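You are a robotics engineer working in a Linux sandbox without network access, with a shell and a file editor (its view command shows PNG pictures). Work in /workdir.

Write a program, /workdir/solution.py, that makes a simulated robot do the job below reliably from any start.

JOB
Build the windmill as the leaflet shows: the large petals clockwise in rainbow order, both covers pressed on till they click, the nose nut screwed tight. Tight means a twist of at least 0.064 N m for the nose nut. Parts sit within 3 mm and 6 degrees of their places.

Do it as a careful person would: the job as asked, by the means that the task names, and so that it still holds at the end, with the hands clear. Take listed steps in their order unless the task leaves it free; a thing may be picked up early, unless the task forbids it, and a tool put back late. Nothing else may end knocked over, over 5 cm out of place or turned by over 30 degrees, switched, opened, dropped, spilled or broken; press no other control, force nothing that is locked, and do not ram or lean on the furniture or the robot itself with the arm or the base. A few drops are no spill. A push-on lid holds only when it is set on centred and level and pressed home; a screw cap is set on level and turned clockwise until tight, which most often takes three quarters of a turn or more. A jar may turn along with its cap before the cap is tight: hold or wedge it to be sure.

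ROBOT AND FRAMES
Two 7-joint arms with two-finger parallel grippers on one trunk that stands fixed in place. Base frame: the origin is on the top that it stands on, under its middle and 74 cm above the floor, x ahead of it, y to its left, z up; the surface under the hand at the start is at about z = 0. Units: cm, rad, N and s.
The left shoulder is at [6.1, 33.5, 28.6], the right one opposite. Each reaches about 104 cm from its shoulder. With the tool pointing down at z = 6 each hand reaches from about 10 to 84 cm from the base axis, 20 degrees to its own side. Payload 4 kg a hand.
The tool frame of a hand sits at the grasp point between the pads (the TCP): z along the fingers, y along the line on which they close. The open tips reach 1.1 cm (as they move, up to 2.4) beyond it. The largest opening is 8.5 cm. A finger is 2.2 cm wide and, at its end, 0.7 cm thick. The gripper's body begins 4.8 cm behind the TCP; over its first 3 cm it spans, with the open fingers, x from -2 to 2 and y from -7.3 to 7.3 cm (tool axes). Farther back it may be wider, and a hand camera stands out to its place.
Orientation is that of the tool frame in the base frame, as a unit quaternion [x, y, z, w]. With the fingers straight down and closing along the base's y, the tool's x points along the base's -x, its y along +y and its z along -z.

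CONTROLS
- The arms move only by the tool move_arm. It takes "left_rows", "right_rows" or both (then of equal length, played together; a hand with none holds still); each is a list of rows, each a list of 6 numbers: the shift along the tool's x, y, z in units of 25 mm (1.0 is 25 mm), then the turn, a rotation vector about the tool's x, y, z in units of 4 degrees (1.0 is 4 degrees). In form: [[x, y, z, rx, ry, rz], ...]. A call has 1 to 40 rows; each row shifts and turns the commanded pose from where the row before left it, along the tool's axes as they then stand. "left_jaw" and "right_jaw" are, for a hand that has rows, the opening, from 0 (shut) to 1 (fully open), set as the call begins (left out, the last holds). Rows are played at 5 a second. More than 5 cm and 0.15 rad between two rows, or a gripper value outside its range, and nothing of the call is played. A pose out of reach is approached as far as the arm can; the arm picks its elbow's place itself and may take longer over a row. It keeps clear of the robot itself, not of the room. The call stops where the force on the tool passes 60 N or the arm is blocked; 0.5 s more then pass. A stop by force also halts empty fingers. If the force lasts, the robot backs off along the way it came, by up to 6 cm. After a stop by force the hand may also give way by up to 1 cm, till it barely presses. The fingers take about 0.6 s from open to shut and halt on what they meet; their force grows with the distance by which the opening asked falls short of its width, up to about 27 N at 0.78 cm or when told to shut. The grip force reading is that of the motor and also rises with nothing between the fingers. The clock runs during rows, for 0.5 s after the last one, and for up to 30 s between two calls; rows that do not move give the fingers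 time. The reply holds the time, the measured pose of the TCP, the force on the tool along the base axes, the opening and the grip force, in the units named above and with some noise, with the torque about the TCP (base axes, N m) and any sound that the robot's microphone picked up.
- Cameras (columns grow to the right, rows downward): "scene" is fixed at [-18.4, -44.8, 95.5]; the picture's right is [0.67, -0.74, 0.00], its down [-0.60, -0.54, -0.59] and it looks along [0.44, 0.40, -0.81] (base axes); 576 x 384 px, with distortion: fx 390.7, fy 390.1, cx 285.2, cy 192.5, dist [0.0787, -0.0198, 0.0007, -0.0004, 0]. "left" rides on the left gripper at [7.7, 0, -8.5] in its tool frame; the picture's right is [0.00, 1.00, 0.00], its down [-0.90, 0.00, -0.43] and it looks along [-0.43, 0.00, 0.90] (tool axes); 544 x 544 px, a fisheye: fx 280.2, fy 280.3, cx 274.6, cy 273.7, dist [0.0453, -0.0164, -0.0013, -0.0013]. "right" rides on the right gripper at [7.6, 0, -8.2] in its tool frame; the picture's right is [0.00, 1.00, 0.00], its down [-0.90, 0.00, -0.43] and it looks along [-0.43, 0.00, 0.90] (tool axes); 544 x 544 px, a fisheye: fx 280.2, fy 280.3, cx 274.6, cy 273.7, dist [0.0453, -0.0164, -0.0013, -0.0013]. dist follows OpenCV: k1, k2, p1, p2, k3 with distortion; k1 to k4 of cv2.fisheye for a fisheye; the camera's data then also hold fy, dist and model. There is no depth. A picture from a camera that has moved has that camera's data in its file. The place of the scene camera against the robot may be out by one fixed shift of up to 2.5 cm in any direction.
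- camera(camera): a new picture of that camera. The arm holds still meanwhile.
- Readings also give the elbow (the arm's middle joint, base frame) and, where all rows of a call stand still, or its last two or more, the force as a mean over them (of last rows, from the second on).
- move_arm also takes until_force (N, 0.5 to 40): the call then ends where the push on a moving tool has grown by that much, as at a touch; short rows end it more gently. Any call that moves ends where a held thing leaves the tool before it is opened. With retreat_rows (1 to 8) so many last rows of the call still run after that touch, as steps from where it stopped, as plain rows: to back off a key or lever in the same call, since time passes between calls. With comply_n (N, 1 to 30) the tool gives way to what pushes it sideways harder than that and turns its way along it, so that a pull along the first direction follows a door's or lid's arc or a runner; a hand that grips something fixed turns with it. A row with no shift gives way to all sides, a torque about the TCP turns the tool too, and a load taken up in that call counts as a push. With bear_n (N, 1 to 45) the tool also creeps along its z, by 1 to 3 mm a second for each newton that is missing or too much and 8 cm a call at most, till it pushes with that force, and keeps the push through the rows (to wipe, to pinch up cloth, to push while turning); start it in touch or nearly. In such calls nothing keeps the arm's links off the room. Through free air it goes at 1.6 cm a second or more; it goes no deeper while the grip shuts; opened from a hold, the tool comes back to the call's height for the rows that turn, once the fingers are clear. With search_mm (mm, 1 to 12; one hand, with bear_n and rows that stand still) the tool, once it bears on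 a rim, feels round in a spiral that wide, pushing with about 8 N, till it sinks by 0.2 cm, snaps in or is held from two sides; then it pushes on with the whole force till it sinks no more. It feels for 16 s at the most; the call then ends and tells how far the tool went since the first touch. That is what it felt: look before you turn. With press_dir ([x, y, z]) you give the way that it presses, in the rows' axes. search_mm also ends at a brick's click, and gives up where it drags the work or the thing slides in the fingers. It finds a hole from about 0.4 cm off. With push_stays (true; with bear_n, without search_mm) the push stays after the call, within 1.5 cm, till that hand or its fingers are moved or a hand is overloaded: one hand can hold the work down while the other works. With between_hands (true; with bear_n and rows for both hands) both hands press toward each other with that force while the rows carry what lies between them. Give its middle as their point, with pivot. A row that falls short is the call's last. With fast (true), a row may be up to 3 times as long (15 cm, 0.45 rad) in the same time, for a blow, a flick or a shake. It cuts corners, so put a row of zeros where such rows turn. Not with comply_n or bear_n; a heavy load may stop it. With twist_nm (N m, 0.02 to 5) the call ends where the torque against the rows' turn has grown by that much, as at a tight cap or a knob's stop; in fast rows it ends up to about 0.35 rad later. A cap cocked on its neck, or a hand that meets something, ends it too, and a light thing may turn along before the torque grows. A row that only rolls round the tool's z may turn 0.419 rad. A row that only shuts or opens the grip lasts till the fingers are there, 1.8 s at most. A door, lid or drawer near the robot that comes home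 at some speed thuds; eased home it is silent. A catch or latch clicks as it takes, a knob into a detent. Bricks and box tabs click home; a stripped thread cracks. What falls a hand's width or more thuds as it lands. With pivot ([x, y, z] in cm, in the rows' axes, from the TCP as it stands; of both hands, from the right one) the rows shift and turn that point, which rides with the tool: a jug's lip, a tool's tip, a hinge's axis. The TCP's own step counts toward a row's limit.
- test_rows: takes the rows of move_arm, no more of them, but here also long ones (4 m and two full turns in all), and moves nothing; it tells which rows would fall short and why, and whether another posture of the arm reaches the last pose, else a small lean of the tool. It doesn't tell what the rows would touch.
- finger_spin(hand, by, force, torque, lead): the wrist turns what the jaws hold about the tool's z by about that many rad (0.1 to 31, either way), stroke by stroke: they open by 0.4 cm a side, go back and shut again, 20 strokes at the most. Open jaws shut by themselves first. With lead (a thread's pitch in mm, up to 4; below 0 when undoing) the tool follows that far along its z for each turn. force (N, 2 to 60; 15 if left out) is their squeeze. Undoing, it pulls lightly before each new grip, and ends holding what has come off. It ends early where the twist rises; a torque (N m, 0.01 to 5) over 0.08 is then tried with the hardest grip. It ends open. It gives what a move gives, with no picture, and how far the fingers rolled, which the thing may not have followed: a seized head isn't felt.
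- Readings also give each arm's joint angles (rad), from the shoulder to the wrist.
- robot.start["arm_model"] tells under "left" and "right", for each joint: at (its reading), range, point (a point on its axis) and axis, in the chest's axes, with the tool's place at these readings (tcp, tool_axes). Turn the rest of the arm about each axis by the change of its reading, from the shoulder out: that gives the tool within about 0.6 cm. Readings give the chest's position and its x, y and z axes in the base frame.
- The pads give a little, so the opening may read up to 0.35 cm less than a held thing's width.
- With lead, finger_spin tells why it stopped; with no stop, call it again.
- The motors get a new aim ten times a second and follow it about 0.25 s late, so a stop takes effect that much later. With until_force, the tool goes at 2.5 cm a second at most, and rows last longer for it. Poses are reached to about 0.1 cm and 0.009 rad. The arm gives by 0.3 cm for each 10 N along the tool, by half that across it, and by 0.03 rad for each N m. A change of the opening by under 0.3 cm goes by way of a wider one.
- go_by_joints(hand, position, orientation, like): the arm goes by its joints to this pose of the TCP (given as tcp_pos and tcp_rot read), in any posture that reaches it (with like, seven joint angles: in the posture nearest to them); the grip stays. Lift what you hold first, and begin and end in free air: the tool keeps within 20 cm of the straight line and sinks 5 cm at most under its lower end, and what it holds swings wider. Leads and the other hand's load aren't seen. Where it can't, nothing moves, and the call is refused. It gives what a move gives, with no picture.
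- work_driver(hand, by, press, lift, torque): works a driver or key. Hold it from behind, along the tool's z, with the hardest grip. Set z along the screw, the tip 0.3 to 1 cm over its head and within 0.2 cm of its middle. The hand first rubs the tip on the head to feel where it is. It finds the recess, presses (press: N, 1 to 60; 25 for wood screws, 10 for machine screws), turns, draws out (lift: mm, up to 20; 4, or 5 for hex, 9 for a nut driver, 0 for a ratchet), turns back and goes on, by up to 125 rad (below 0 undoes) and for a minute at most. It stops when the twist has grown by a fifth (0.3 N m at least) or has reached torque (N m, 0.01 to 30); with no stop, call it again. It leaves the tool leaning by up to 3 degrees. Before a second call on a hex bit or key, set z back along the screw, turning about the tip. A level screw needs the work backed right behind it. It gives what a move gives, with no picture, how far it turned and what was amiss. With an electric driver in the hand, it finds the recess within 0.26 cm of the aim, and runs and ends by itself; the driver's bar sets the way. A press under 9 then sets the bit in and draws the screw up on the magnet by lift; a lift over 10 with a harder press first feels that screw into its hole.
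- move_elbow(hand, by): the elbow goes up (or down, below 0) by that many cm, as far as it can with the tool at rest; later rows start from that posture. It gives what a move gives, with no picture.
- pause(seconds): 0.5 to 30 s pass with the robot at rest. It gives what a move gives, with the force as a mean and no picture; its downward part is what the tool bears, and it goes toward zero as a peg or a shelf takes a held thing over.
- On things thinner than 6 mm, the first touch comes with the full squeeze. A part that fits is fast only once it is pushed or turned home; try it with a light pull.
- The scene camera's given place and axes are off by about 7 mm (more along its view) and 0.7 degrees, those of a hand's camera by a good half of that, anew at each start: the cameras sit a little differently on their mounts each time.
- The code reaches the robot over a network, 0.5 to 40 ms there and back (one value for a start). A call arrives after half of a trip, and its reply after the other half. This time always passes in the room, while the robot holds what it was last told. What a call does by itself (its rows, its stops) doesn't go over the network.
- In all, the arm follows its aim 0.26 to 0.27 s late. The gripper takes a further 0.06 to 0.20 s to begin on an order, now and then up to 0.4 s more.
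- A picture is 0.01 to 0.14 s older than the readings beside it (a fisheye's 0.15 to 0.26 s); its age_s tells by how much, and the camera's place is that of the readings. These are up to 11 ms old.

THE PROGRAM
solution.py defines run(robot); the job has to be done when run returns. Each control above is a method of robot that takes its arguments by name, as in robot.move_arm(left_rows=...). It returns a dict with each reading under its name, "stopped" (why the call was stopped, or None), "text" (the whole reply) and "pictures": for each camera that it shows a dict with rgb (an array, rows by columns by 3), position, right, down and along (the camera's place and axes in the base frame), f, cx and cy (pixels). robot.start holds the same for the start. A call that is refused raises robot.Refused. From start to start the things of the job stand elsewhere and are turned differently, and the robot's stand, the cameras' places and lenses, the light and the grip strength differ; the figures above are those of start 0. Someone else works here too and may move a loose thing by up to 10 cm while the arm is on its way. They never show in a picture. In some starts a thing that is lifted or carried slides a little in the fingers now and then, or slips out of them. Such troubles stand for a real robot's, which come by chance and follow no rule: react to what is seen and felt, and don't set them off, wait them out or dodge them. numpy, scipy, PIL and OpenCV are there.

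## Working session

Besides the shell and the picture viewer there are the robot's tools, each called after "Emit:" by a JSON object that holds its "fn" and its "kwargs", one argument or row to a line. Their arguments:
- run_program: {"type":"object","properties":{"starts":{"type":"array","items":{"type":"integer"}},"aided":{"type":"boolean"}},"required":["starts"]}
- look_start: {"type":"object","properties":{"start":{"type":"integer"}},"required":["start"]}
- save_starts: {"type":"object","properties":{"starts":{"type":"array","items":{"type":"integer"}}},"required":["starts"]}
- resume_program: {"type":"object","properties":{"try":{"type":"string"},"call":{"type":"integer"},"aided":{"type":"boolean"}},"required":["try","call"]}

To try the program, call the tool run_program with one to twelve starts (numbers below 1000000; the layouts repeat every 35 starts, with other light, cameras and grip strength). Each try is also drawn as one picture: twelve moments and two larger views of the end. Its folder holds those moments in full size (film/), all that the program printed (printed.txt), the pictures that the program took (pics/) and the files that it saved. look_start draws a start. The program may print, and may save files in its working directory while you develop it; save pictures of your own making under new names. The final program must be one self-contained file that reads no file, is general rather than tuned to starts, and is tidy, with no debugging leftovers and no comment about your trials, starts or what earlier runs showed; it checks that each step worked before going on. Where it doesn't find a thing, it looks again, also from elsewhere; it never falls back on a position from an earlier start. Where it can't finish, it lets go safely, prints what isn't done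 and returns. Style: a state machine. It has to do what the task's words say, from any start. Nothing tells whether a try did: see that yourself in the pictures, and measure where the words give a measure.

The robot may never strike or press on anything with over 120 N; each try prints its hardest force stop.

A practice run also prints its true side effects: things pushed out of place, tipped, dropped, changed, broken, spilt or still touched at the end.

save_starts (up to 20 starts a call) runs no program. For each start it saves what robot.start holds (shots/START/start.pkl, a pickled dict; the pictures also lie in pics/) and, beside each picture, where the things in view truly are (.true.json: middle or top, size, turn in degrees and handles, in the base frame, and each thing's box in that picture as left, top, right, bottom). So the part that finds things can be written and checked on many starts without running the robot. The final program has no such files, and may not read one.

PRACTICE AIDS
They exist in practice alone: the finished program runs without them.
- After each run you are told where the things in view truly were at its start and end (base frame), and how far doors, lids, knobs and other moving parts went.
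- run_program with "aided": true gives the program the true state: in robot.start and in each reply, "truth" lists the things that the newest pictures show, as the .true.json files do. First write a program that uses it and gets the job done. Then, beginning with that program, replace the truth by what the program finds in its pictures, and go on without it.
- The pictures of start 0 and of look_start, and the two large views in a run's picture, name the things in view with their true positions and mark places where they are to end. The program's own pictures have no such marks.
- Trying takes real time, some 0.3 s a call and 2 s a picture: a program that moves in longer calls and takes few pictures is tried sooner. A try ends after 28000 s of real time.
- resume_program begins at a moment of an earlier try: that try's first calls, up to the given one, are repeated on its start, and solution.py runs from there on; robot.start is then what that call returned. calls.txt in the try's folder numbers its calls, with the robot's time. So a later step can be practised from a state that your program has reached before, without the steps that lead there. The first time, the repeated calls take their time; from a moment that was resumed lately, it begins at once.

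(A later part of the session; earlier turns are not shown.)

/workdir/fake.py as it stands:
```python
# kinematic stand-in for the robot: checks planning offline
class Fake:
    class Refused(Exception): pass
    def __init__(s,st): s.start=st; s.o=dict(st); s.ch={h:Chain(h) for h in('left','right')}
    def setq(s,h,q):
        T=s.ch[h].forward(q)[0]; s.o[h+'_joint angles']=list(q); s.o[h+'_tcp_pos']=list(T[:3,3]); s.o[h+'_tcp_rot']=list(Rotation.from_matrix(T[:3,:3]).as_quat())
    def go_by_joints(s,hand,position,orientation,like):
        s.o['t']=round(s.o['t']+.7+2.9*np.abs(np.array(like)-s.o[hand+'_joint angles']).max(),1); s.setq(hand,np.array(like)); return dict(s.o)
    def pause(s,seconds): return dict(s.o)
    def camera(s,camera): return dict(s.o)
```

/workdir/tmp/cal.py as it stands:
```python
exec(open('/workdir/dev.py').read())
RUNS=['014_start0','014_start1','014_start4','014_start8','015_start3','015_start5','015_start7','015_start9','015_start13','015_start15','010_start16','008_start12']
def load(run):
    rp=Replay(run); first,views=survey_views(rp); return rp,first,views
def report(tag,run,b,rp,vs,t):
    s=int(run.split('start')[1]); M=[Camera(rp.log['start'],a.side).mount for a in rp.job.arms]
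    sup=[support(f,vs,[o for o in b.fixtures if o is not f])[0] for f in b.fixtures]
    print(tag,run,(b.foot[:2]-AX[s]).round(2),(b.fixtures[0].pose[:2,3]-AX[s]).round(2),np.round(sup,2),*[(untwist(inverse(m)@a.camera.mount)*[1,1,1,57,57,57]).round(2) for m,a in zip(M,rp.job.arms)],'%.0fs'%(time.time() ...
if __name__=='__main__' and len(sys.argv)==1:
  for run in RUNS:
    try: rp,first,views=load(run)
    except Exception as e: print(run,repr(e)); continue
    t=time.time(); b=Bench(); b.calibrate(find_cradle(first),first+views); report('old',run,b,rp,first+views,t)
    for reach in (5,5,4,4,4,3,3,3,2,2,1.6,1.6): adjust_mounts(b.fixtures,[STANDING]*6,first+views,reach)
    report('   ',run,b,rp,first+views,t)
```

```bash
cd /workdir && cat src/j_plan.py
```

```text
# ----------------------------------------------------------------------------------------------
# Grips and plans
# ----------------------------------------------------------------------------------------------

PAD = 1.1
PLAY, RELEASE = 0.9, 0.6
BLADE_GRIP, RETREAT = 0.2, 7
PASSING_COST, RESTING_COST, AS_HELD_COST = 12, 18, 14


@dataclass(eq=False)
class Grip:
    """pose: the tool in the part's frame. fitting: the part can be built in with this grip."""

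    pose: np.ndarray
    width: float
    cost: float
    fitting: bool

    @property
    def opening(self):
        return min(self.width + PLAY, FULL_OPENING)


def pinch(frame, width, lean, cost, fitting):
    """A grip across the frame's y, from its z, with the pads' lowest corners level with its origin.

    With a lean above zero the hand leans toward x, and its camera rides on top."""
    side = 1 if lean >= 0 else -1
    inset = max(PAD - 1.2 * abs(lean), 0.3)
    tool = frame @ shift(side * inset) @ turn(Y * lean) @ DOWN @ shift(side * PAD, 0, -finger_reach(width))
    return Grip(tool, width, cost, fitting)


def edge_pinches(outline, width, depth, cost):
    """Grips on a sheet, from all round its edge."""
    normal = ring_normal(outline)
    for before, point, after in list(zip(np.roll(outline, 2, 0), outline, np.roll(outline, -2, 0)))[::3]:
        out = unit(np.cross(after - before, normal))
        for side in (normal, -normal):
            yield pinch(pose(point - depth * out, np.array([np.cross(side, out), side, out]).T), width, 0, cost, False)


def face_pinches(petal, frame, width, span, height):
    """Grips on two faces of a petal's head or peg, from all round, as deep as the blade, table and socket allow."""
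    points = apply(inverse(frame), np.r_[petal.shape.cloud, petal.shape.points])
    neck = 0.16 * (petal.shape is LARGE_PETAL) * (points[:, 0] > span / 2 + 0.02)
    blade = points[(np.abs(points[:, 1]) > width / 2 + 0.04 - neck) & (np.abs(points[:, 1]) < width / 2 + 1.8)]
    face = box(np.linspace(-span / 2, span / 2, 15), [0], np.linspace(0, height, 15))
    offsets = np.arange(-1.5, 1.51, 0.05)

    def clearing(plane, aside, margin):
        """How far back the fingertips stay to clear a plane, given as the row that yields heights above it."""
        return (margin - plane[3] - offsets * plane[0] + PAD * abs(plane[0]) + aside * abs(plane[1])) / plane[2]

    for lean in np.radians(np.arange(-180, 180, 12)):
        axes, fitting = turn(Y * lean), height > 0 and abs(lean) < rad(62)
        table = (petal.pose @ frame @ axes)[2]
        (u, _, v), (face_u, _, face_v) = apply(axes.T, blade).T, apply(axes.T, face).T
        tips = np.maximum(np.where(np.abs(u - offsets[:, None]) < PAD + 0.15, v + 0.18, -9).max(1), face_v.min() + 0.35)
        if fitting:
            tips = np.maximum(tips, clearing(axes[2], 0, 0.3))
        if table[2] > 0.3:
            tips = np.maximum(tips, clearing(table, (width + PLAY) / 2 + 0.7, 0.15))
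        contact = ((np.abs(face_u - offsets[:, None]) < PAD) & (face_v > tips[:, None])).mean(1)
        k = np.argmax(contact - 0.04 * np.abs(offsets - face_u.mean()))
        for side in (0, np.pi) if contact[k] > 0.12 else ():
            tool = frame @ axes @ shift(offsets[k], 0, tips[k] + finger_reach(width)) @ DOWN @ turn(Z * side)
            yield Grip(tool, width, 5 * max(0.7 - contact[k], 0) + min(abs(lean), 1), fitting)


def grips(part):
    shape = part.shape
    if shape.blades:
        return [*face_pinches(part, np.eye(4), HEAD_WIDTH, HEAD_LENGTH, HEAD_TOP),
                *face_pinches(part, turn(Z * np.pi / 2), HEAD_LENGTH, HEAD_WIDTH, HEAD_TOP),
                *face_pinches(part, turn(Z * np.pi / 2), 1.2, 0.78, -1.55),
                *edge_pinches(shape.blades[0], BLADE_GRIP, 2.0, 0.5)]
    width, floor = {COLLAR: (1.8, 0.22), NUT: (2.6, 0.2), LARGE_HUB: (2.2, 2.15), SMALL_HUB: (2.2, 2.15),
                    LARGE_COVER: (2.36, 0.47), SMALL_COVER: (2.36, 0.47)}[shape]
    found = [pinch(shift(z=floor), width, lean, 1.5 * abs(lean) + (lean < 0), shape is not NUT or lean == 0)
             for lean in np.radians([0, 12, 24, 33, 42, 52, 62, -35, -48, -60])]
    radius, height = shape.corners[:, 0].max(), shape.corners[:, 2].max()
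    if 2 * radius < FULL_OPENING - 0.3:
        underside = shift(z=min(height - 0.2, 1.0)) @ turn(X * np.pi)
        found += [pinch(underside, 2 * radius, lean, 1 + abs(lean), False) for lean in np.radians([0, 30, 60])]
    if radius > 2:
        found += list(edge_pinches(circle(radius, 0.15), 0.3, 1.4, 2))[:2]
    return found


def hand_gap(tool, opening, points):
    """How near the gripper comes to the points, up to 1 cm."""
    local = apply(inverse(tool), points)
    local = local[(np.abs(local - [2, 0, -11]) < [8.5, 9, 14.5]).all(1)]
    return gripper_bulk(opening).distances(local).min(initial=1.0)


def above_table(tool, opening):
    """How much lower the gripper could go before it is too near the table."""
    corners = gripper_bulk(opening).corners
    return (apply(tool, corners)[:, 2] - np.where(corners[:, 2] > -1, 0.08, 0.6)).min()


def crowding(way, opening, things):
    """How tight the gripper's way is among the things; infinite where it would touch one."""
    tools = [way[0]] + [t for a, b in zip(way, way[1:]) for t in between(a, b, 1.5, 0.1)]
    total = 0.0
    for thing in neighbours(way[0][:3, 3], things, 20):
        cloud = thing.cloud
        for tool in tools:
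            least = hand_gap(tool, opening, cloud) if tool is tools[0] else min(least, hand_gap(tool, opening, cloud))
            if least < 0.08:
                return np.inf
        total += 3 * max(0.8 - least, 0)
    return total


def suits(part, tool, grip):
    """Whether the fingers come in past the part and close on nothing but the faces meant."""
    cloud = part.cloud
    return (hand_gap(tool, grip.width + 0.2, cloud) > 0.03
            and all(hand_gap(tool @ shift(z=-back), grip.opening, cloud) > 0.08 for back in (0, 1, 2)))


@dataclass(eq=False)
class Reach:
    """A straight way in from free air. way runs from the target outward; q is the posture at its outer end."""

    cost: float
    choice: int = -1
    way: list = None
    q: np.ndarray = None


def has_room(arm, trail):
    return joint_margin(trail).min() > 0.05 and arm.clearance(trail).min() > -0.5


def way_out(arm, q, first):
    """The way from a posture, first along a vector and then up into free air, and the posture there."""
    hand = arm.hand_balls()
    way, trail = [arm.chain.forward(q)[0]], [q]
    for step in [first] + [3 * Z] * 6:
        way.append(moved(way[-1], step))
        trail = arm.chain.follow(trail[-1], way[-1])
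        if not has_room(arm, trail):
            break
        if arm.clearance(trail[-1], hand) > 0.5:
            return way, trail[-1]
    return None, None


def best_reach(arm, tools, costs, steps, hindrance, limit=np.inf):
    """The cheapest of these tool poses that the arm can get to. hindrance(way) adds to a pose's cost.

    steps(tool) gives two shifts: the first of the way out, and one that the arm must have room for as well."""
    best = Reach(limit)
    if not len(tools):
        return best
    q, strain = arm.postures(tools)
    total = strain + 0.3 * arm.effort(q) + np.asarray(costs)[:, None]
    for k in np.argsort(total.min(1)):
        if total[k].min() >= best.cost:
            break
        first, also = steps(tools[k])
        hindered = hindrance([tools[k], moved(tools[k], first)])
        for j in np.argsort(total[k])[:5]:
            if total[k, j] + hindered >= best.cost:
                break
            way, outer = way_out(arm, q[k, j], first)
            if way and has_room(arm, arm.chain.follow(q[k, j], moved(tools[k], also))):
                best = Reach(total[k, j] + hindered, k, way, outer)
    return best


def spins_of(shape):
    return SPINS[:1] if shape.blades else SPINS


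def swept(part, shifts):
    """Points that a part passes as it is shifted from one of these offsets to the next."""
    line = [p for a, b in zip(shifts, shifts[1:]) for p in np.linspace(a, b, int(length(b - a) / 0.3) + 2)]
    return (part.cloud[::4] + np.array(line)[:, None]).reshape(-1, 3)


def is_covered(part, things, start=Z):
    """Whether the windmill's petals are in the way of lifting a part straight up."""
    above = [t for t in things if t.shape is ROTOR or t.shape in HUBS and t.pose[2, 3] > max(5, part.middle[2] + 2)]
    lifted = swept(part, [start, start + 8 * Z])
    return any(t.distances(lifted).min() < 0.15 for t in neighbours(part.middle + start, above, part.shape.radius + 6))


def first_lift(part, things):
    """The shift after which a part can go straight up: out from under the petals, if it lies there."""
    if not is_covered(part, things):
        return 0.5 * Z
    axle = next(t for t in things if t.shape is AXLE)
    out = unit((part.middle - axle.middle) * [1, 1, 0])
    for far, angle, height in itertools.product((3, 6, 10, 14), (0, 0.7, -0.7, 1.3, -1.3), (0.5, 1.2, 2.7)):
        aside = apply(turn(Z * angle), far * out) + height * Z
        if not is_covered(part, things, aside):
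            passed = swept(part, [height * Z, aside])
            if all(t.distances(passed).min() > 0.1 for t in neighbours(part.middle, things, far + part.shape.radius)):
                return aside
    return 0.5 * Z


def plan_pick(arm, part, grip, things, lift, limit):
    """The best way for an arm to take this grip on a part."""
    tools = [part.pose @ spin @ grip.pose for spin in spins_of(part.shape)]
    tools = [t for t in tools if min(above_table(t, grip.opening), above_table(t, grip.width)) > 0]

    def hindrance(way):
        if not suits(part, way[0], grip):
            return np.inf
        way_up = [moved(way[0], offset) for offset in (0 * Z, lift[2] * Z, lift, lift + 6 * Z)]
        return crowding(way, grip.opening, things) + crowding(way_up, grip.width, things) / 4

    costs = [grip.cost + 0.8 * (1 + t[2, 2]) for t in tools]
    return best_reach(arm.supposing(opening=grip.opening), tools, costs, lambda t: (backward(t, 8), lift + 3 * Z),
                      hindrance, limit)


def plan_take(arms, part, things, onward):
    """The best way to pick a part up, as (cost, arm, grip, reach). onward(arm, limit) is the cost of what follows."""
    best, lift = (np.inf, None, None, None), first_lift(part, things)
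    for grip, arm in itertools.product(sorted(grips(part), key=lambda g: (not g.fitting, g.cost)), arms):
        idle = arm.alone
        reach = plan_pick(idle, part, grip, things, lift, best[0])
        if reach.way:
            loaded = idle.supposing(load=part.at(inverse(grip.pose)), grip=grip, opening=grip.width)
            cost = reach.cost + onward(loaded, best[0] - reach.cost)
            if cost < best[0]:
                best = (cost, arm, grip, reach)
    return best


def plan_put(arm, seats, costs, things, height, limit):
    """The best way to bring a load straight down from a height into one of the seats, and the empty hand out."""
    width, tools = arm.grip.width, np.array(seats) @ inverse(arm.load.pose)

    def hindrance(way):
        way_back = [way[0], way[0] @ shift(z=-RETREAT)]
        return (crowding(way, width, things) + crowding(way_back, width + RELEASE, things)) / 2

    return best_reach(arm, tools, costs, lambda t: (height * Z, backward(t, 4)), hindrance, limit)


def gates_of(shape):
    """The heights above its seat at which a part may catch: a socket's mouth, the axle's tip and its shoulder."""
    if shape in HUBS:
        return [PEG_LENGTH]
    return [height - LEVELS[shape] for height in (AXLE_TOP, AXLE_SHOULDER) if height > LEVELS[shape]]


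def plan_insert(arm, part, bench, limit, leeway=0.0):
    if not arm.grip.fitting:
        return Reach(limit)
    seats = [moved(seat, leeway * Z) for seat in bench.seats(part)]
    return plan_put(arm, seats, np.zeros(len(seats)), bench.others(part), max(gates_of(part.shape)[0] + 3, 6), limit)


def free_spots(part, bench, near):
    """Spots on the table with room for a part, well away from the windmill, as (cost, spot)."""
    spots = box(np.arange(14, 62, 3), bench.foot[1] + np.arange(-51, 52, 3), [1])
    room = np.min([t.distances(spots) - 4 * (t.shape in (LEAFLET, PLINTH, MAST)) for t in bench.others(part)], 0)
    room = np.minimum(room, length(spots[:, :2] - bench.foot[:2]) - 18) - part.shape.radius
    costs = 0.08 * length(spots - near) + np.maximum(4.5 - room, 0) + 30 * np.maximum(1.5 - room, 0)
    return [(costs[k], spots[k]) for k in np.argsort(costs)[:6]]


def resting_places(arm, spots):
    """Poses in which a load may be let go over these spots, and their costs. The last resort is as it is held."""
    shape, seats, costs = arm.load.shape, [], []
    rests = [(8 * (k > 0), rest) for k, rest in enumerate(shape.rests)] + [(AS_HELD_COST, DOWN @ arm.load.pose)]
    for awkward, rest in rests:
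        rest = moved(rest, -apply(rest, shape.middle) * [1, 1, 0] - lowest_point(shape, rest) * Z)
        fall = max(-above_table(rest @ inverse(arm.load.pose), arm.grip.width + RELEASE), 0)
        for (cost, spot), spin in itertools.product(spots, SPINS[::2]) if fall < 0.3 or awkward == AS_HELD_COST else ():
            seats.append(shift(*spot[:2], fall) @ spin @ rest)
            costs.append(cost + awkward + 4 * fall)
    return seats, np.array(costs)


def is_handy(grip, shape):
    """Whether this is the usual grip on a part that lies on the table."""
    return {LARGE_PETAL: grip.width == HEAD_WIDTH, SMALL_PETAL: grip.width == BLADE_GRIP}.get(shape, grip.fitting)


def partners(arm):
    """The fitting grips that a second hand can take on a load: (cost, grip, its pose in the first hand's frame)."""
    load, width, found = arm.load, arm.grip.width, []
    closed, opened = (gripper_bulk(w).cloud for w in (width, width + PLAY))
    for grip, spin in itertools.product(grips(load.at(shift(z=20))), spins_of(load.shape)[::3]):
        tool = load.pose @ spin @ grip.pose
        if grip.fitting and tool[2, 2] < 0.1 and grip.cost < 0.9:
            least = min([hand_gap(tool @ shift(z=-back), grip.opening, closed) for back in (0, 1.5, 3, 6)]
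                        + [hand_gap(tool, grip.width, opened - back * Z) for back in (0, 1.5, 3, 6)])
            if least > 0.25 and suits(load, tool, grip):
                found.append((2 * grip.cost + 4 * (1 - least) + abs(tool[2, 2] + 0.6), grip, tool))
    return sorted(found, key=lambda entry: entry[0])


def plan_pass(giver, tool_in_giver, grip):
    """Where two hands can meet: (the giver's posture, the taker's reach), or None."""
    taker, random = giver.other, giver.random
    theirs = backward(tool_in_giver, 1)
    side = unit(-Z - theirs) * giver.chain.sign
    up = unit(theirs - Z + 0.01 * np.cross(side, [0.6, 0.8, 0]))
    meeting = pose(giver.load.middle, np.array([np.cross(side, up), side, up]).T)
    turns = Rotation.from_euler("ZYX", random.normal(size=(500, 3)) * [0.45, 0.5, 0.2]).as_matrix()
    places = [pose(random.uniform([20, -32, 10], [58, 32, 26]), r) for r in turns]
    tools = np.array(places) @ inverse(meeting)
    ready = taker.alone.supposing(opening=grip.opening)
    q, strain = giver.postures(tools, giver.hand_balls())
    total = strain.min(1) + ready.postures(tools @ tool_in_giver, ready.hand_balls())[1].min(1)
    total += np.array([0.15 * p[2, 3] + 3 * (length(p[:2, 3] - giver.room.axle[:2]) < 20) for p in places])
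    for k in np.argsort(total)[:12]:
        posture, target = q[k, strain[k].argmin()], tools[k] @ tool_in_giver
        if np.isfinite(total[k]):
            facing = ready.supposing(other=giver.supposing(q=posture))
            reach = best_reach(facing, [target], [0], lambda t: (backward(t, 11), 0 * Z), lambda way: 0)
            if reach.way:
                there = taker.supposing(q=taker.chain.follow(reach.q, target)[-1], opening=grip.width)
                if way_out(giver.supposing(other=there, load=None), posture, backward(tools[k], 11))[0]:
                    return posture, reach
    return None
```

```bash
cd /workdir && sed -n 1,280p src/k_job.py
```

```text
# ----------------------------------------------------------------------------------------------
# The job, as a state machine
# ----------------------------------------------------------------------------------------------

ATTEMPTS = 12
NUT_TWIST, NUT_PITCH_MM = 0.08, 0.8
# Where the left hand looks, the right one opposite: a spot from the axle's foot, a distance, a side and a lean.
OUTLOOKS = [(10, 36, 0, 40, 120, -10), (-12, 34, 0, 38, 60, -10), (-10, 4, 0, 38, 30, -10),
            (0, 0, 9, 20, 70, 20), (0, 0, 9, 20, -70, 20)]
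# The offsets at which a part is tried, one after the other, where it catches.
PROBES = [np.zeros(3)] * 2 + [circle(r, 0, 6)[k] for r in (0.14, 0.28) for k in (0, 2, 4, 5, 1, 3)]


class State(enum.Enum):
    """Each state is the method of Job with its name, which returns the next state."""

    (SURVEY, CHOOSE, SEARCH, PICK, DECIDE, HAND_OVER, LAY_DOWN, INSERT, PRESS, TIGHTEN, LET_GO, INSPECT,
     RECOVER, FINISH) = range(14)


class Job:
    def __init__(self, robot):
        self.robot, self.bench, self.room = robot, Bench(), Room()
        self.arms = left, right = Arm(robot, "left", self.room), Arm(robot, "right", self.room)
        left.other, right.other = right, left
        self.random = np.random.default_rng(5)
        self.part = self.arm = self.reach = self.seat = None
        self.clearing, self.clear_of_rotor = False, set()
        self.attempts, self.searches = collections.Counter(), collections.Counter()
        self.failed_grips = []
        self.setbacks = self.passes = 0
        self.nut_turned = 0.0

    def run(self, state=State.SURVEY):
        while state:
            try:
                state = getattr(self, state.name.lower())()
            except Exception as trouble:  # whatever goes wrong, the hands must let go and get clear
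                print(f"{self.part.name if self.part else 'survey'}: {trouble}")
                if state is State.FINISH:
                    return
                if state in (State.PICK, State.HAND_OVER, State.INSERT):
                    self.blame_grip()
                self.attempts[self.part] += 1
                self.setbacks += 1
                state = State.RECOVER if self.attempts[self.part] < ATTEMPTS else State.FINISH

    def blame_grip(self):
        """Makes the present grip, and those like it, a worse choice for this part from now on."""
        self.failed_grips.append((self.part, self.arm.side, self.arm.grip.pose))

    # Looking

    def screens(self, arm):
        """What may hide things from an arm's camera, besides its own gripper."""
        return [arm.other.gripper] + [a.carried for a in self.arms if a.load]

    def look(self, arm):
        view = arm.look()
        self.bench.notice(view, self.screens(arm))
        return view

    def look_round(self, variation):
        """Pictures of the whole table, and of the axle from near by."""
        views = []
        for arm in self.arms:
            arm.other.park()
            s = arm.chain.sign
            for x, y, z, distance, side, lean in OUTLOOKS:
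                dx, dy, more_side, more_lean = variation * self.random.uniform([-9, -9, -70, 0], [9, 9, 70, 35])
                spot = self.room.axle + [x + dx, s * y + dy, z * (1 - variation)]
                views.append(look_at(arm, spot, distance, rad(s * side + more_side), rad(lean + more_lean)))
        return [view for view in views if view]

    def look_near(self, arm, spot, distance, lean):
        """Pictures of a spot from three sides."""
        arm.other.park()
        views = [look_at(arm, spot, distance, rad(side), rad(lean)) for side in (-70, 70, 180)]
        return [view for view in views if view]

    def survey(self):
        views = [View(self.robot.start, arm.camera) for arm in self.arms]
        for view in views:
            mount_from_fingers(view)
        cradle = find_cradle(views)
        for arm in self.arms:
            if not cradle:
                spot = self.random.uniform([25, 0, 0], [40, 25 * arm.chain.sign, 0])
                views += self.look_near(arm, spot, 45, 0)
                cradle = find_cradle(views)
        if not cradle:
            raise Trouble("the cradle is not in sight")
        self.room.axle = cradle.pose[:3, 3]
        views += self.look_round(0)
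        self.bench.calibrate(cradle, views)
        self.room.axle, self.room.leaflet = self.bench.foot, self.bench.leaflet.pose
        self.bench.find_parts(views)
        return State.CHOOSE

    def sought(self):
        """The lost parts that are needed now, or that have not yet been looked for twice."""
        return [p for p in self.bench.lost if p is self.part or self.searches[p] < 2]

    def search(self):
        """Looks for a lost part: round the place where it was last seen, else all over."""
        bench, part = self.bench, self.sought()[0]
        spot = bench.last_seen.pop(part, None)
        self.searches[part] += 1
        if spot is None:
            views = self.look_round(1)
        else:
            arm = min(self.arms, key=lambda a: abs(length(spot - a.chain.shoulder) - 45))
            views = self.look_near(arm, spot * [1, 1, 0], 30, 15)
        for view in views:
            bench.notice(view, [])
        lost = bench.lost
        if self.part in lost:
            bench.find_in_seat(self.part, views)
        bench.find_parts(views)
        self.clear_of_rotor -= set(lost)
        for found in set(lost) - set(bench.lost):
            self.searches[found] = 0
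            note("found", found.name, found.middle, np.round(tilt_of(found.pose), 2))  #D
        if self.part.pose is None and part is self.part and spot is None:
            raise Trouble("it is not in sight")
        if self.part.pose is not None and self.part.shape not in (*COVERS, NUT):
            seat, aside, above, lean = bench.off_seat(self.part)
            if max(aside, above) < 0.35 and lean < 0.15:
                self.build_in(seat)
        return State.CHOOSE

    def surroundings(self, arm):
        return neighbours(arm.carried.middle, self.bench.others(), 20) + [arm.other.gripper]

    def check_hold(self, arm, view):
        """Measures how the load sits in the fingers, with the other hand's camera too if it has slid.

        Tells whether the hold is good enough to build the part in."""
        load, others, pads = arm.carried, self.surroundings(arm), arm.tool @ shift(z=1.6)
        snug = -0.5 < arm.opening - arm.grip.width < 0.35
        if support(load, [view], others)[1] < max(0.7 * support(load, [view], [])[1], 25):
            note("hold hidden", snug)  #D
            return snug
        sight = apply(inverse(pads), view.eye)
        axes = pads @ turn(Y * math.atan2(sight[0], sight[2]))
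        held = refine(load, [view], others, HELD * [1, 1, 1, 1, 1 if load.shape is not NUT else 0.01, 1], axes)
        mark = likeness(held, [view], others)
        slid = likeness(refine(load, [view], others, SLIPPED, axes), [view], others) > mark + 0.2
        distance, angle = gap(pads, held.pose @ inverse(load.pose) @ pads)
        note("hold", np.round([mark, distance, angle], 2), slid, arm.opening)  #D
        if mark > LIKELY and distance < 0.25 and angle < 0.14 and not slid:
            arm.load = held.at(inverse(arm.tool) @ held.pose)
            return snug
        back = arm.other.chain.shoulder - load.middle
        past_finger = 0.8 * arm.tool[:3, 0] - np.sign(back @ arm.tool[:3, 1]) * arm.tool[:3, 1]
        side = math.atan2(*past_finger[1::-1]) - math.atan2(*back[1::-1])
        second = look_at(arm.other, load.middle, 22, side, rad(45))
        arm.other.park()
        return self.find_hold(arm, [view, second] if second else [view]) and snug

    def find_hold(self, arm, views):
        """Finds the load anew between the pads; tells whether it did."""
        others = self.surroundings(arm) + [arm.gripper]
        seen = find_in_hand(arm.carried, arm.tool @ shift(z=1.6), views, others)
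        note("find_hold", len(views), "%.2f" % likeness(seen, views, others), untwist(inverse(arm.tool @ shift(z=1.6)) @ seen.pose @ inverse(arm.carried.pose) @ arm.tool @ shift(z=1.6)).round(2))  #D
        if likeness(seen, views, others) < DOUBTFUL:
            return False
        arm.load = seen.at(inverse(arm.tool) @ seen.pose)
        return seen.shape is not NUT or not arm.grip.fitting or tilt_of(DOWN @ arm.load.pose) < 0.1

    # Planning

    def with_rotor(self, things):
        return things + [Thing("rotor", ROTOR, None, self.bench.axle.pose)]

    def in_the_way(self, part):
        """Whether the part would be hard to pick up once the large petals are on."""
        things = self.bench.others(part)
        if length(part.middle[:2] - self.bench.foot[:2]) > 30:
            return False
        if is_covered(part, self.with_rotor(things)):
            return True
        now, later = (plan_take(self.arms, part, t, lambda *_: 0)[0] for t in (things, self.with_rotor(things)))
        return later > now + 3

    def plan(self, part, clearing):
        """Chooses the arm and the grip for a part by all that is to follow; tells whether there is a way."""
        bench, things, spots = self.bench, self.bench.others(part), free_spots(part, self.bench, part.middle)

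        def onward(arm, limit):
            failures = sum(p is part and side == arm.side and sum(gap(grip, arm.grip.pose) * np.array([1, 4])) < 1.5
                           for p, side, grip in self.failed_grips)
            limit -= 2 * failures ** 2
            cost = limit if clearing else plan_insert(arm, part, bench, limit).cost
            if cost > PASSING_COST and not clearing:
                cost = min([cost] + [PASSING_COST + entry[0] for entry in partners(arm)])
            detour = 0 if clearing else RESTING_COST
            if cost > detour:
                cost = detour + plan_put(arm, *resting_places(arm, spots), things, 6, cost - detour).cost
            return cost + 2 * failures ** 2 if cost < limit - 1e-6 else np.inf

        cost, arm, grip, reach = plan_take(self.arms, part, things, onward)
        if arm:
            self.part, self.clearing, self.arm, self.reach, arm.grip = part, clearing, arm, reach, grip
            note("PLAN", part.name, "clearing" * clearing, arm.side, "cost %.1f" % cost, "w", grip.width, "dir", (-grip.pose[:3, 2]).round(2), part.middle.round(0))  #D
        return arm is not None

    def choose(self):
        """The next part in the leaflet's order, after any that the large petals would shut in."""
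        bench = self.bench
        if not bench.waiting:
            return State.FINISH
        self.part = bench.waiting[0]
        if self.sought():
            return State.SEARCH
        for part in bench.loose[1:] if self.part.shape is LARGE_PETAL else ():
            if part not in self.clear_of_rotor and self.attempts[part] < 4 and self.in_the_way(part):
                if self.plan(part, clearing=True):
                    return State.PICK
            self.clear_of_rotor.add(part)
        if not self.plan(self.part, clearing=False):
            bench.lose(self.part)
            raise Trouble("there is no way to pick it up")
        return State.PICK

    # Handling

    def pick(self):
        arm, part, bench, way = self.arm, self.part, self.bench, self.reach.way
        held, nearby = inverse(way[0]) @ part.pose, neighbours(part.middle, bench.loose, 20)
        self.setbacks = self.passes = 0
        arm.other.park()
        arm.set_opening(arm.grip.opening)
        arm.go(self.reach.q)
        views = [self.look(arm)]
        if not set(nearby) & set(bench.lost):
            arm.glide(*way[-2:0:-1], way[0] @ shift(z=-3), until_force=10)
            views.append(self.look(arm))
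        if part.pose is not None:
            bench.confirm(part, views)
        if set(nearby) & set(bench.lost):
            raise Trouble("something is no longer where it was")
        place, lift = part.pose, first_lift(part, bench.others(part))
        seat, aside, above, _ = bench.off_seat(part) if part.shape in (*COVERS, NUT) else (None, np.inf, 0, 0)
        bench.lose(part)
        self.take(arm, place, held)
        if aside < 0.4 and above < 0.8 and arm.grip.fitting:
            self.seat, arm.heard = seat, ""
            return State.TIGHTEN if part.shape is NUT else State.PRESS
        if lift[:2].any():
            arm.glide(moved(arm.tool, lift[2] * Z), moved(arm.tool, lift), until_force=6)
        arm.rise(5)
        return State.DECIDE

    def take(self, arm, place, held):
        """Moves in on the part and shuts the fingers, which centre and square it between them."""
        target = place @ inverse(held)
        arm.glide(target @ shift(z=-1.8), until_force=8)
        arm.settle(target, until_force=6)
        if gap(arm.tool, target)[0] > 0.25:
            raise Trouble("the fingers met something on their way in")
        error = untwist(inverse(arm.tool) @ target) * [1, 0, 1, 0, 1, 0]
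        arm.set_opening(0)
        note("shut", arm.opening, "of", arm.grip.width)  #D
        if not max(arm.grip.width - 0.45, EMPTY) < arm.opening < arm.grip.width + 0.3:
            arm.set_opening(max(arm.grip.opening, arm.opening + RELEASE))
            raise Trouble("the fingers did not close on it as they should")
        arm.load = self.part.at(twist(error) @ held)

    def release(self, arm, by=RELEASE, back=RETREAT):
        width, arm.load = max(arm.grip.width, arm.opening if arm.load else 0), None
        arm.set_opening(width + by)
        arm.back_off(back)

    def decide(self):
        """With the part in hand: on to its seat, to the other hand, or back onto the table."""
        arm = self.arm
        if not self.check_hold(arm, self.look(arm)) or self.clearing or self.setbacks > 1:
```

```bash
cd /workdir && sed -n 281,540p src/k_job.py; cat tmp/cal3.py; cat dev.py
```

```text
            return State.LAY_DOWN
        limit = np.inf if self.passes else PASSING_COST + 3
        self.reach = plan_insert(arm.alone, self.part, self.bench, limit, leeway=0.25)
        if self.reach.way:
            return State.INSERT
        return State.HAND_OVER if self.passes < 2 else State.LAY_DOWN

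    def hand_over(self):
        giver, taker, part = self.arm, self.arm.other, self.part
        offers = []
        for cost, grip, relative in partners(giver)[:10]:
            loaded = taker.alone.supposing(load=part.at(inverse(grip.pose)), grip=grip, opening=grip.width)
            offers.append((cost + plan_insert(loaded, part, self.bench, PASSING_COST).cost, grip, relative))
        for _, taker.grip, relative in sorted(offers, key=lambda offer: offer[0])[:4]:
            meeting = plan_pass(giver, relative, taker.grip)
            if meeting:
                break
        else:
            return State.LAY_DOWN
        (posture, reach), held = meeting, inverse(relative) @ giver.load.pose
        self.passes += 1
        giver.go(posture)
        taker.set_opening(taker.grip.opening)
        taker.go(reach.q)
        taker.glide(*reach.way[-2:0:-1], giver.carried.pose @ inverse(held) @ shift(z=-4), until_force=10)
        expected = giver.load.pose
        if not self.find_hold(giver, [giver.look(), taker.look()]):
            raise Trouble("it is not seen between the hands")
        room = hand_gap(giver.load.pose @ inverse(held), taker.grip.opening, gripper_bulk(giver.opening).cloud)
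        if room < 0.1 or gap(expected, giver.load.pose)[1] > 0.3:
            raise Trouble("it has slid too far for the other hand")
        self.take(taker, giver.carried.pose, held)
        self.arm = taker
        self.release(giver, PLAY, 11)
        giver.park()
        return State.DECIDE

    def lay_down(self):
        """Lays the part on a free stretch of the table, so that it is easy to pick up again."""
        arm, part, bench = self.arm, self.part, self.bench
        self.attempts[part] += 1
        if not self.clearing:
            self.blame_grip()
        seats, costs = resting_places(arm, free_spots(part, bench, arm.carried.middle))
        costs += self.setbacks * self.random.random(len(costs))
        for _ in range(8):
            reach = plan_put(arm.alone, seats, costs, bench.others(), 6, np.inf)
            if not reach.way:
                raise Trouble("there is no place to lay it down")
            seat = seats[reach.choice]
            stable = any(length(seat[2, :3] - rest[2, :3]) < 0.05 for rest in part.shape.rests)
            if not stable or plan_take(self.arms, part.at(seat), self.with_rotor(bench.others()),
                                       lambda a, _: 0 if is_handy(a.grip, part.shape) else np.inf)[0] < 3:
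                break
            costs[reach.choice] += 5
        arm.other.park()
        arm.go(reach.q)
        arm.glide(*reach.way[-2:0:-1], moved(reach.way[0], 1.5 * Z), until_force=4)
        for _ in range(3):
            if arm.tool[2, 3] > reach.way[0][2, 3] + 0.2:
                arm.glide(moved(reach.way[0], -0.1 * Z), step=0.2, until_force=2.5)
        place = arm.carried.pose
        note("rest", stable, untwist(inverse(seat) @ place).round(2))  #D
        bench.place(part, moved(place, -lowest_point(part.shape, place) * Z))
        if not stable or gap(place, seat)[0] > 0.3:
            bench.lose(part)
        self.clear_of_rotor.add(part)
        self.release(arm)
        self.look(arm)
        arm.rise()
        return State.CHOOSE if self.attempts[part] < ATTEMPTS else State.FINISH

    # Building

    def over_seat(self, height, aside=0 * Z):
        """The tool pose that holds the part at a height above its seat."""
        return moved(self.seat @ inverse(self.arm.load.pose), height * Z + aside)

    @property
    def height(self):
        return (self.arm.carried.pose - self.seat)[2, 3]

    def pass_gate(self, gate, centre):
        """Feels for the way past a place where the part may catch. Gives the offset at which it went through."""
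        for probe in PROBES:
            self.arm.settle(self.over_seat(gate + 0.3, centre + probe), until_force=6)
            reply = self.arm.glide(self.over_seat(gate - 0.45, centre + probe), step=0.15, until_force=4)
            note("gate", np.round(gate, 2), np.round(centre + probe, 2)[:2], reply["stopped"], untwist(inverse(self.seat) @ self.arm.carried.pose).round(2))  #D
            if not reply["stopped"]:
                return centre + probe
            gate = max(gate, self.height - 0.1)
        raise Trouble("it does not go in")

    def find_thread(self, gate):
        """Sets the nut on the thread, which is so when it sinks below where its underside meets the axle's tip."""
        arm, tip = self.arm, None
        for probe in [0.7 * arm.tool[:3, 1]] + PROBES:
            arm.settle(self.over_seat(gate + 0.4, probe), until_force=6)
            reply = arm.glide(self.over_seat(gate - 1.1, probe), step=0.15, until_force=4)
            note("thread", probe.round(2)[:2], reply["stopped"], untwist(inverse(self.seat) @ arm.carried.pose).round(2))  #D
            if not reply["stopped"]:
                break
            if tip is not None and self.height < tip - 0.25:
                return
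            tip = self.height if tip is None else tip
            arm.glide(moved(arm.tool, 0.5 * Z))
        raise Trouble("it does not go onto the thread")

    def insert(self):
        """Threads the part onto the axle, or sets it into its socket, and takes it down to its seat."""
        arm, part, bench, reach = self.arm, self.part, self.bench, self.reach
        gates, self.seat = gates_of(part.shape), bench.seats(part)[reach.choice]
        arm.other.park()
        arm.go(reach.q)
        hover = self.over_seat(gates[0] + 1)
        arm.glide(*[t for t in reach.way[-2:0:-1] if t[2, 3] > hover[2, 3] + 1], hover, until_force=8)
        view = self.look(arm)
        if not self.check_hold(arm, view):
            raise Trouble("it sits badly in the fingers")
        if part.shape in HUBS:
            bench.follow_hub(bench.hub_of(part), [view], self.screens(arm))
            self.seat = bench.seats(part)[reach.choice]
        distance, angle = gap(hover, self.over_seat(gates[0] + 1))
        if distance > 0.8 or angle > 0.2:
            raise Trouble("it or its seat has shifted")
        if part.shape is NUT:
            self.find_thread(gates[0])
            return State.TIGHTEN
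        arm.heard, aside = "", 0 * Z
        for gate in gates:
            aside = self.pass_gate(gate, aside)
        enough, most = (0.3, 0.9) if part.shape in HUBS else (0.9, 1.3) if part.shape in COVERS else (0.3, 2)
        for _ in range(4):
            if self.height > 1.5:
                arm.glide(self.over_seat(0.9, aside), step=0.5, until_force=6)
            arm.glide(self.over_seat(-0.3, aside), step=0.15, until_force=4)
            note("down", untwist(inverse(self.seat) @ arm.carried.pose).round(2), arm.force, arm.heard)  #D
            if self.height < enough:
                break
            arm.rub()
        if self.height > most:
            raise Trouble("it does not go down into its seat")
        return State.PRESS if part.shape in COVERS else State.LET_GO

    def press(self):
        """Presses a cover on till it clicks: first as it is held, then with the fingertips on its plate."""
        arm = self.arm
        self.bench.lose(self.part, self.seat[:3, 3])
        arm.load = None
        for force, gripping in ((10, True), (18, True), (18, False), (30, False), (40, False)):
            if "snap" in arm.heard:
                break
            if not gripping:
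                arm.set_opening(arm.grip.width + RELEASE)
                arm.lower(1.2, 4)
            arm.rub()
            arm.lower(1 + force / 12, force, step=0.2)
            note("press", force, arm.tool[2, 3], arm.force, arm.heard)  #D
            arm.ease()
        return State.LET_GO

    def tighten(self):
        """Screws the nut on till the twist rises, and tries once more to make sure that it turns no further."""
        arm, stops = self.arm, 0
        lowest = self.over_seat(0)[2, 3]
        self.bench.lose(self.part, self.seat[:3, 3])
        arm.load = None
        for _ in range(12):
            reply = arm.call("finger_spin", hand=arm.side, by=9, force=20, torque=NUT_TWIST, lead=NUT_PITCH_MM)
            self.nut_turned += reply["fingers rolled"]
            stops = stops + 1 if "twist" in (reply["stopped"] or "") else 0
            if "nothing" in (reply["stopped"] or ""):
                self.nut_turned = 0
                raise Trouble("it has come off the axle")
            note("spin", reply["fingers rolled"], reply["stopped"], arm.tool[:3, 3] - self.bench.foot, arm.heard)  #D
            if stops > 1 and reply["fingers rolled"] < 0.4:
                return State.LET_GO
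            if stops and self.nut_turned < 12:
                arm.call("finger_spin", hand=arm.side, by=-self.nut_turned - 1, force=20, lead=-NUT_PITCH_MM)
                self.nut_turned = stops = 0
            arm.settle(shift(*self.seat[:2, 3], max(arm.tool[2, 3], lowest)) @ turn(Z * yaw_of(arm.tool @ DOWN)) @ DOWN,
                       until_force=6)
        raise Trouble("it does not get tight")

    def build_in(self, seat):
        self.bench.build_in(self.part, seat)
        if len(self.bench.built) > 2:
            self.room.rotor_top = max(p.cloud[:, 2].max() for p in self.bench.built)

    def let_go(self):
        """Leaves the part in its seat and looks at it. Before a cover goes on, and at the end, all is inspected."""
        arm, part, bench = self.arm, self.part, self.bench
        arm.ease()
        self.build_in(self.seat)
        self.release(arm)
        view = self.look(arm)
        if part.shape in SOCKETS or part.shape in HUBS:
            bench.follow_hub(part if part.shape in SOCKETS else bench.hub_of(part), [view], [])
        seated = "snap" in arm.heard if part.shape in COVERS else bench.is_seated(part, [view], 0.55)
        arm.rise()
        return State.CHOOSE if seated and bench.waiting and bench.waiting[0].shape not in COVERS else State.INSPECT

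    def inspect(self):
        """Looks from three sides whether the uppermost parts are in their seats; one that is not counts as lost."""
        part, bench = self.part, self.bench
        views = self.look_near(self.arm, np.r_[bench.foot[:2], part.middle[2]], 22, 35)
        hub = bench.hub_of(part) if part.shape in HUBS else part if part.shape in SOCKETS else None
        if hub:
            bench.follow_hub(hub, views, [])
        for self.part in bench.petals_of(hub) if part.shape in HUBS else [part]:
            if bench.is_seated(self.part, views, 0.35) is False:
                bench.lose(self.part)
                raise Trouble("it is not in its seat")
        if part.shape in COVERS:
            print(f"{part.name}: it is down in its seat, but no click was heard")
        return State.CHOOSE

    # When things go wrong, and the end

    def recover(self):
        """Gets both hands into free air, the empty one first."""
        for arm in self.arms:
            if arm.has_dropped:
                self.bench.lose(self.part, arm.carried.middle)
                arm.load = None
        for arm in sorted(self.arms, key=lambda a: a.load is not None):
            arm.ease()
            if not arm.load and arm.clearance(arm.q, arm.hand_balls()) < 0:
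                arm.set_opening(max(arm.opening + RELEASE, 2))
                arm.back_off(RETREAT)
            arm.rise(3 if arm.load else 0)
        if any(arm.load for arm in self.arms):
            return State.DECIDE
        return State.CHOOSE if self.bench.fixtures else State.SURVEY

    def set_down(self):
        """The last resort with a part in hand: straight down till it touches something."""
        self.arm.lower(max(lowest_point(self.part.shape, self.arm.carried.pose), 0.1), 3, step=0.5)
        self.release(self.arm)
        self.arm.rise()

    def finish(self):
        """Lets go of what is still held, takes the hands away and tells what is not done."""
        for step in (self.recover, self.lay_down, self.set_down):
            with contextlib.suppress(Trouble):
                if step == self.recover or any(arm.load for arm in self.arms):
                    step()
        for arm in self.arms:
            with contextlib.suppress(Trouble):
                arm.park()
        missing = ", ".join(part.name for part in self.bench.waiting)
        print(f"Not built in: {missing}." if missing else "The windmill is built.")


def run(robot):
    Job(robot).run()
import sys; exec(open('/workdir/tmp/cal.py').read())
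def A(b,cradle,views):
    cradle = refine(cradle, views, slack=STANDING)
    b.axle, b.leaflet = Thing("axle", AXLE, None, cradle.pose), find_leaflet(views, cradle)
    b.fixtures = [cradle, b.axle, b.leaflet, *find_racks(views, cradle)]
    for reach in np.geomspace(6,1.6,18): adjust_mounts(b.fixtures,[STANDING]*6,views,reach)
def B(b,cradle,views):
    for reach in np.geomspace(10,3,10): adjust_mounts([cradle],[STANDING],views,reach)
    b.axle, b.leaflet = Thing("axle", AXLE, None, cradle.pose), find_leaflet(views, cradle)
    b.fixtures = [cradle, b.axle, b.leaflet, *find_racks(views, cradle)]
    for reach in np.geomspace(5,1.6,10): adjust_mounts(b.fixtures,[STANDING]*6,views,reach)
BLOCK=Shape([box((-1.2,2.3),(-1.2,1.2),(2.4,AXLE_FOOT))],spacing=.1)
PLATE=Shape([box((-2.6,17),(-3.47,3.47),(0,.58))],spacing=.25)
def rest(b,cradle,views):
    b.axle, b.leaflet = Thing("axle", AXLE, None, cradle.pose), find_leaflet(views, cradle)
    b.fixtures = [cradle, b.axle, b.leaflet, *find_racks(views, cradle)]
    for reach in np.geomspace(5,1.6,10): adjust_mounts(b.fixtures,[STANDING]*6,views,reach)
def A(b,cradle,views):
    th=[Thing('',BLOCK,GREEN,cradle.pose)]
    for reach in np.geomspace(20,4,10): adjust_mounts(th,[STANDING],views,reach)
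    rest(b,refine(cradle.at(th[0].pose),views,slack=STANDING),views)
def B(b,cradle,views):
    th=[Thing('',BLOCK,GREEN,cradle.pose),Thing('',AXLE,WHITE,cradle.pose),Thing('',PLATE,BROWN,cradle.pose)]
    for reach in np.geomspace(20,4,10): adjust_mounts(th,[STANDING]*3,views,reach)
    rest(b,cradle.at(pose(th[0].pose[:3,3],th[2].pose[:3,:3])),views)
rng=np.random.default_rng(int(sys.argv[1]))
for run in RUNS[:-1][int(sys.argv[1])::2]:
    rp,first,views=load(run); M0=[a.camera.mount for a in rp.job.arms]; c0=find_cradle(first); s=int(run.split('start')[1]); out={'A':[],'B':[]}
    for k in range(5):
        d=[twist(rng.normal(size=6)*[.2,.2,.2,.007,.007,.007]*(k>0)) for _ in M0]; e=twist(rng.normal(size=6)*[.3,.3,0,0,0,.02]*(k>0))
        for nm,f in(('A',A),('B',B)):
            for a,m,x in zip(rp.job.arms,M0,d): a.camera.mount=m@x
            for v in first+views: v.masks={}; vars(v).pop('blind',None)
            b=Bench(); f(b,c0.at(c0.pose@e),first+views)
            out[nm].append('%.2f/%.2f'%(length(b.foot[:2]-AX[s]),support(b.axle,first+views,[b.fixtures[0]])[0]))
    print(run,out,flush=True)
import glob,pickle,json,time,sys,os
for f in sorted(glob.glob('/workdir/src/*.py')): exec(compile(open(f).read(),f,'exec'))
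from tools import montage
def note(*a): print('   ',*a)
np.set_printoptions(precision=3,suppress=True,linewidth=190)
PAL=np.array([[150,120,80],[255,180,220],[80,50,30],[255,255,255],[0,0,0],[255,0,0],[255,140,0],[255,255,0],[0,200,0],[0,160,160],[0,80,255],[160,0,255]],np.uint8)[:,::-1]
def truth(s):
    th={}
    for c in ('scene','left','right'):
        for t in json.load(open(f'shots/{s}/pics/000_{c}.true.json'))['things']: th[(t['name'],tuple(t['centre']))]=t
    return list(th.values())
def start(s): return pickle.load(open(f'shots/{s}/start.pkl','rb'))
def survey(path):
    log=pickle.load(open(path,'rb'))
    cams={s:Camera(log[0],s) for s in('left','right')}
    first=[View(log[0],cams[s]) for s in cams]
    for v in first: mount_from_fingers(v)
    return first,[View(e,cams[next(iter(e['pictures']))]) for e in log[1:]]
def draw(v,things,spot=None,half=None,zoom=2,gain=1.4):
    im=cv2.resize(np.clip(v.rgb[...,::-1]*float(gain),0,255).astype(np.uint8),None,fx=zoom,fy=zoom,interpolation=cv2.INTER_CUBIC)
    for t in things:
        ch,_=visible_edges(t,v,[o for o in things if o is not t])
        for p in v.pixels(apply(t.pose,t.shape.points[ch])): cv2.circle(im,tuple(np.round((p+.5)*zoom-.5).astype(int)),0,(255,0,255) if t.colour in(GREEN,YELLOW,WHITE,TEAL) else (0,255,0))
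    if spot is not None:
        c=np.clip((v.pixels(np.array(spot,float))*zoom).astype(int),half,544*zoom-half); im=im[c[1]-half:c[1]+half,c[0]-half:c[0]+half]
    return im
def zyx(T): return np.degrees(Rotation.from_matrix(T[:3,:3]).as_euler('ZYX')).round(0)
def world(path,cache=True):
    "bench+arms from a survey log"
    pk=path.replace('.pkl','_w.pkl'); st=pickle.load(open(path,'rb'))[0]
    exec(open('/workdir/fake.py').read(),globals())
    R=Fake(st); room=Room(); L,Rt=Arm(R,'left',room),Arm(R,'right',room); L.other,Rt.other=Rt,L
    b=Bench()
    if cache and os.path.exists(pk):
        fx,ps,m=pickle.load(open(pk,'rb'))
        b.fixtures=[Thing(n,sh,c,p) for (n,sh,c),p in zip([('cradle',CRADLE,None),('axle',AXLE,None),('leaflet',LEAFLET,None),('rack',LARGE_RACK,BROWN),('rack',LARGE_RACK,BROWN),('rack',SMALL_RACK,BROWN)],fx)]
        b.axle,b.leaflet=b.fixtures[1:3]
        for p,q in zip(b.parts,ps): p.pose=q
    else:
        first,views=survey(path); b.calibrate(find_cradle(first),first+views); b.find_parts(first+views); m=[v.camera.mount for v in first]
        pickle.dump(([f.pose for f in b.fixtures],[p.pose for p in b.parts],m),open(pk,'wb'))
    L.camera.mount,Rt.camera.mount=m; room.axle=b.foot; room.leaflet=b.leaflet.pose
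    return b,L,Rt,room
AX={0:(34,-3),1:(34,-8),2:(34,-13),3:(29,22),4:(34,17),5:(34,-3),6:(34,-3),7:(29,2),8:(34,-8),9:(34,-23),10:(34,-3),11:(34,-13),12:(34,-3),13:(34,7),14:(29,2),15:(34,17),16:(34,17),17:(29,-18),18:(34,17),19:(34,-13),20:(34,7),21:(34,-3),22:(34,-18),23:(34,17),24:(34,-3)}
def true_world(s):
    exec(open('/workdir/fake.py').read(),globals())
    R=Fake(start(s)); room=Room(); L,Rt=Arm(R,'left',room),Arm(R,'right',room); L.other,Rt.other=Rt,L
    b=Bench(); A=shift(*AX[s])
    b.fixtures=[Thing('cradle',CRADLE,None,A),Thing('axle',AXLE,None,A),Thing('leaflet',LEAFLET,None,A@shift(30,28)),Thing('rack',LARGE_RACK,BROWN,A@shift(-.5,19)),Thing('rack',LARGE_RACK,BROWN,A@shift(-.5,-19)),Thing('rack',SMALL_RACK,BROWN,A@shift(14.5,-17)@turn(Z*np.pi/2))]
    b.axle,b.leaflet=b.fixtures[1:3]; room.axle=b.foot; room.leaflet=b.leaflet.pose
    sh={'axle collar':COLLAR,'large hub':LARGE_HUB,'large petal':LARGE_PETAL,'small hub':SMALL_HUB,'small petal':SMALL_PETAL,'large hub cover':LARGE_COVER,'small hub cover':SMALL_COVER,'nose nut':NUT}
    odd=[]
    for t in truth(s):
        if t['name'] not in sh: continue
        S=sh[t['name']]; T=turn(Z*rad(t['yaw']))
        if S.blades:
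            if abs(t['tilt']-(38.5 if S is LARGE_PETAL else 81))<1.6: T=T@S.rests[0]
            elif t['tilt']<5: T=T@turn(Y*rad(t['tilt']))
            else: odd.append((t['name'],t['tilt'])); continue
        T=moved(T,np.array(t['centre'])-apply(T,S.middle))
        if not S.blades: T[2,3]=0
        next(p for p in b.parts if p.shape is S and p.pose is None).pose=T
    for a in (L,Rt): a.park()
    return b,L,Rt,room,odd
def sketch(b,part,half=22,k=8,tool=None,opening=2):
    im=np.full((2*half*k,2*half*k,3),(90,130,160),np.uint8); c=part.middle
    def px(p): return np.round(np.c_[c[1]-p[:,1]+half,c[0]-p[:,0]+half]*k).astype(np.int32)
    for t in sorted(b.others(),key=lambda t:t.middle[2]):
        col=(120,120,120) if t.colour is None else tuple(map(int,PAL[t.colour]))
        if t is part: col=(255,0,255)
        for sld in t.shape.solids+t.shape.blades:
            h=cv2.convexHull(px(apply(t.pose,sld))); cv2.fillPoly(im,[h],col); cv2.polylines(im,[h],True,(0,0,0))
    if tool is not None:
        for sld in gripper_bulk(opening).solids: cv2.polylines(im,[cv2.convexHull(px(apply(tool,sld)))],True,(255,255,0))
    return im

# ---- replay of a harness run ----
import re as _re
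_h=open('/workdir/harness.py').read()
exec(_h[_h.index('SHAPES='):_h.index('def run(robot)')])
class Replay:
    def __init__(s,run):
        s.dir=f'/workdir/runs/{run}'; s.log=pickle.load(open(s.dir+'/log.pkl','rb')); s.base=s.log['base']
        class R: start=s.log['start']; Refused=Exception
        s.job=Job(R()); s.bench=s.job.bench
        s.shots=[k+1+s.base for k,c in enumerate(s.log['calls']) if c[0]=='camera']
        s.files=sorted(glob.glob(s.dir+'/pics/*.png'),key=lambda f:int(f.split('/')[-1].split('_')[0])); s.files=s.files[len(s.files)-len(s.shots):]
    def call(s,n): return s.log['calls'][n-1-s.base]
    def at(s,n,look=True):
        sn=s.log['snaps']; k=-n if look and -n in sn else max(k for k in sn if 0<k<=n)
        restore(s.job,sn[k][1])
        r=next(c[2] for c in s.log['calls'][:n-s.base][::-1] if 't' in c[2])
        for a in s.job.arms: a.read(r)
        return s.job
    def view(s,n):
        name,args,_=s.call(n); side=args['camera']
        f=s.files[s.shots.index(n)]; assert side in f
        pic=json.load(open(f[:-4]+'.json')); pic['rgb']=cv2.imread(f)[...,::-1]
        arm=s.job.arms[side=='right']
        return View({**s.call(n-1)[2],'pictures':{side:pic}},arm.camera)
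    def arm(s,n): return s.job.arms[s.call(n)[1]['camera']=='right']
def crop(v,things,spot,half=200,zoom=3,gain=1.3): return draw(v,things,spot,half,zoom,gain)
def save(ims,name='tmp/v.png',cols=4):
    h=max(i.shape[0] for i in ims); w=max(i.shape[1] for i in ims); ims=[cv2.copyMakeBorder(i,0,h-i.shape[0],0,w-i.shape[1],0) for i in ims]
    cols=min(cols,len(ims)); ims+=[np.zeros_like(ims[0])]*(-len(ims)%cols)
    cv2.imwrite(name,np.vstack([np.hstack(ims[i:i+cols]) for i in range(0,len(ims),cols)]))
def survey_views(rp):
    "fresh cameras and all survey views of a run"
    for a in rp.job.arms: a.camera.mount=Camera(rp.log['start'],a.side).mount
    first=[View(rp.log['start'],a.camera) for a in rp.job.arms]
    for v in first: mount_from_fingers(v)
    k=min(k for k in rp.log['snaps'] if k>0)
    return first,[rp.view(n) for n in rp.shots if n<=k]
```

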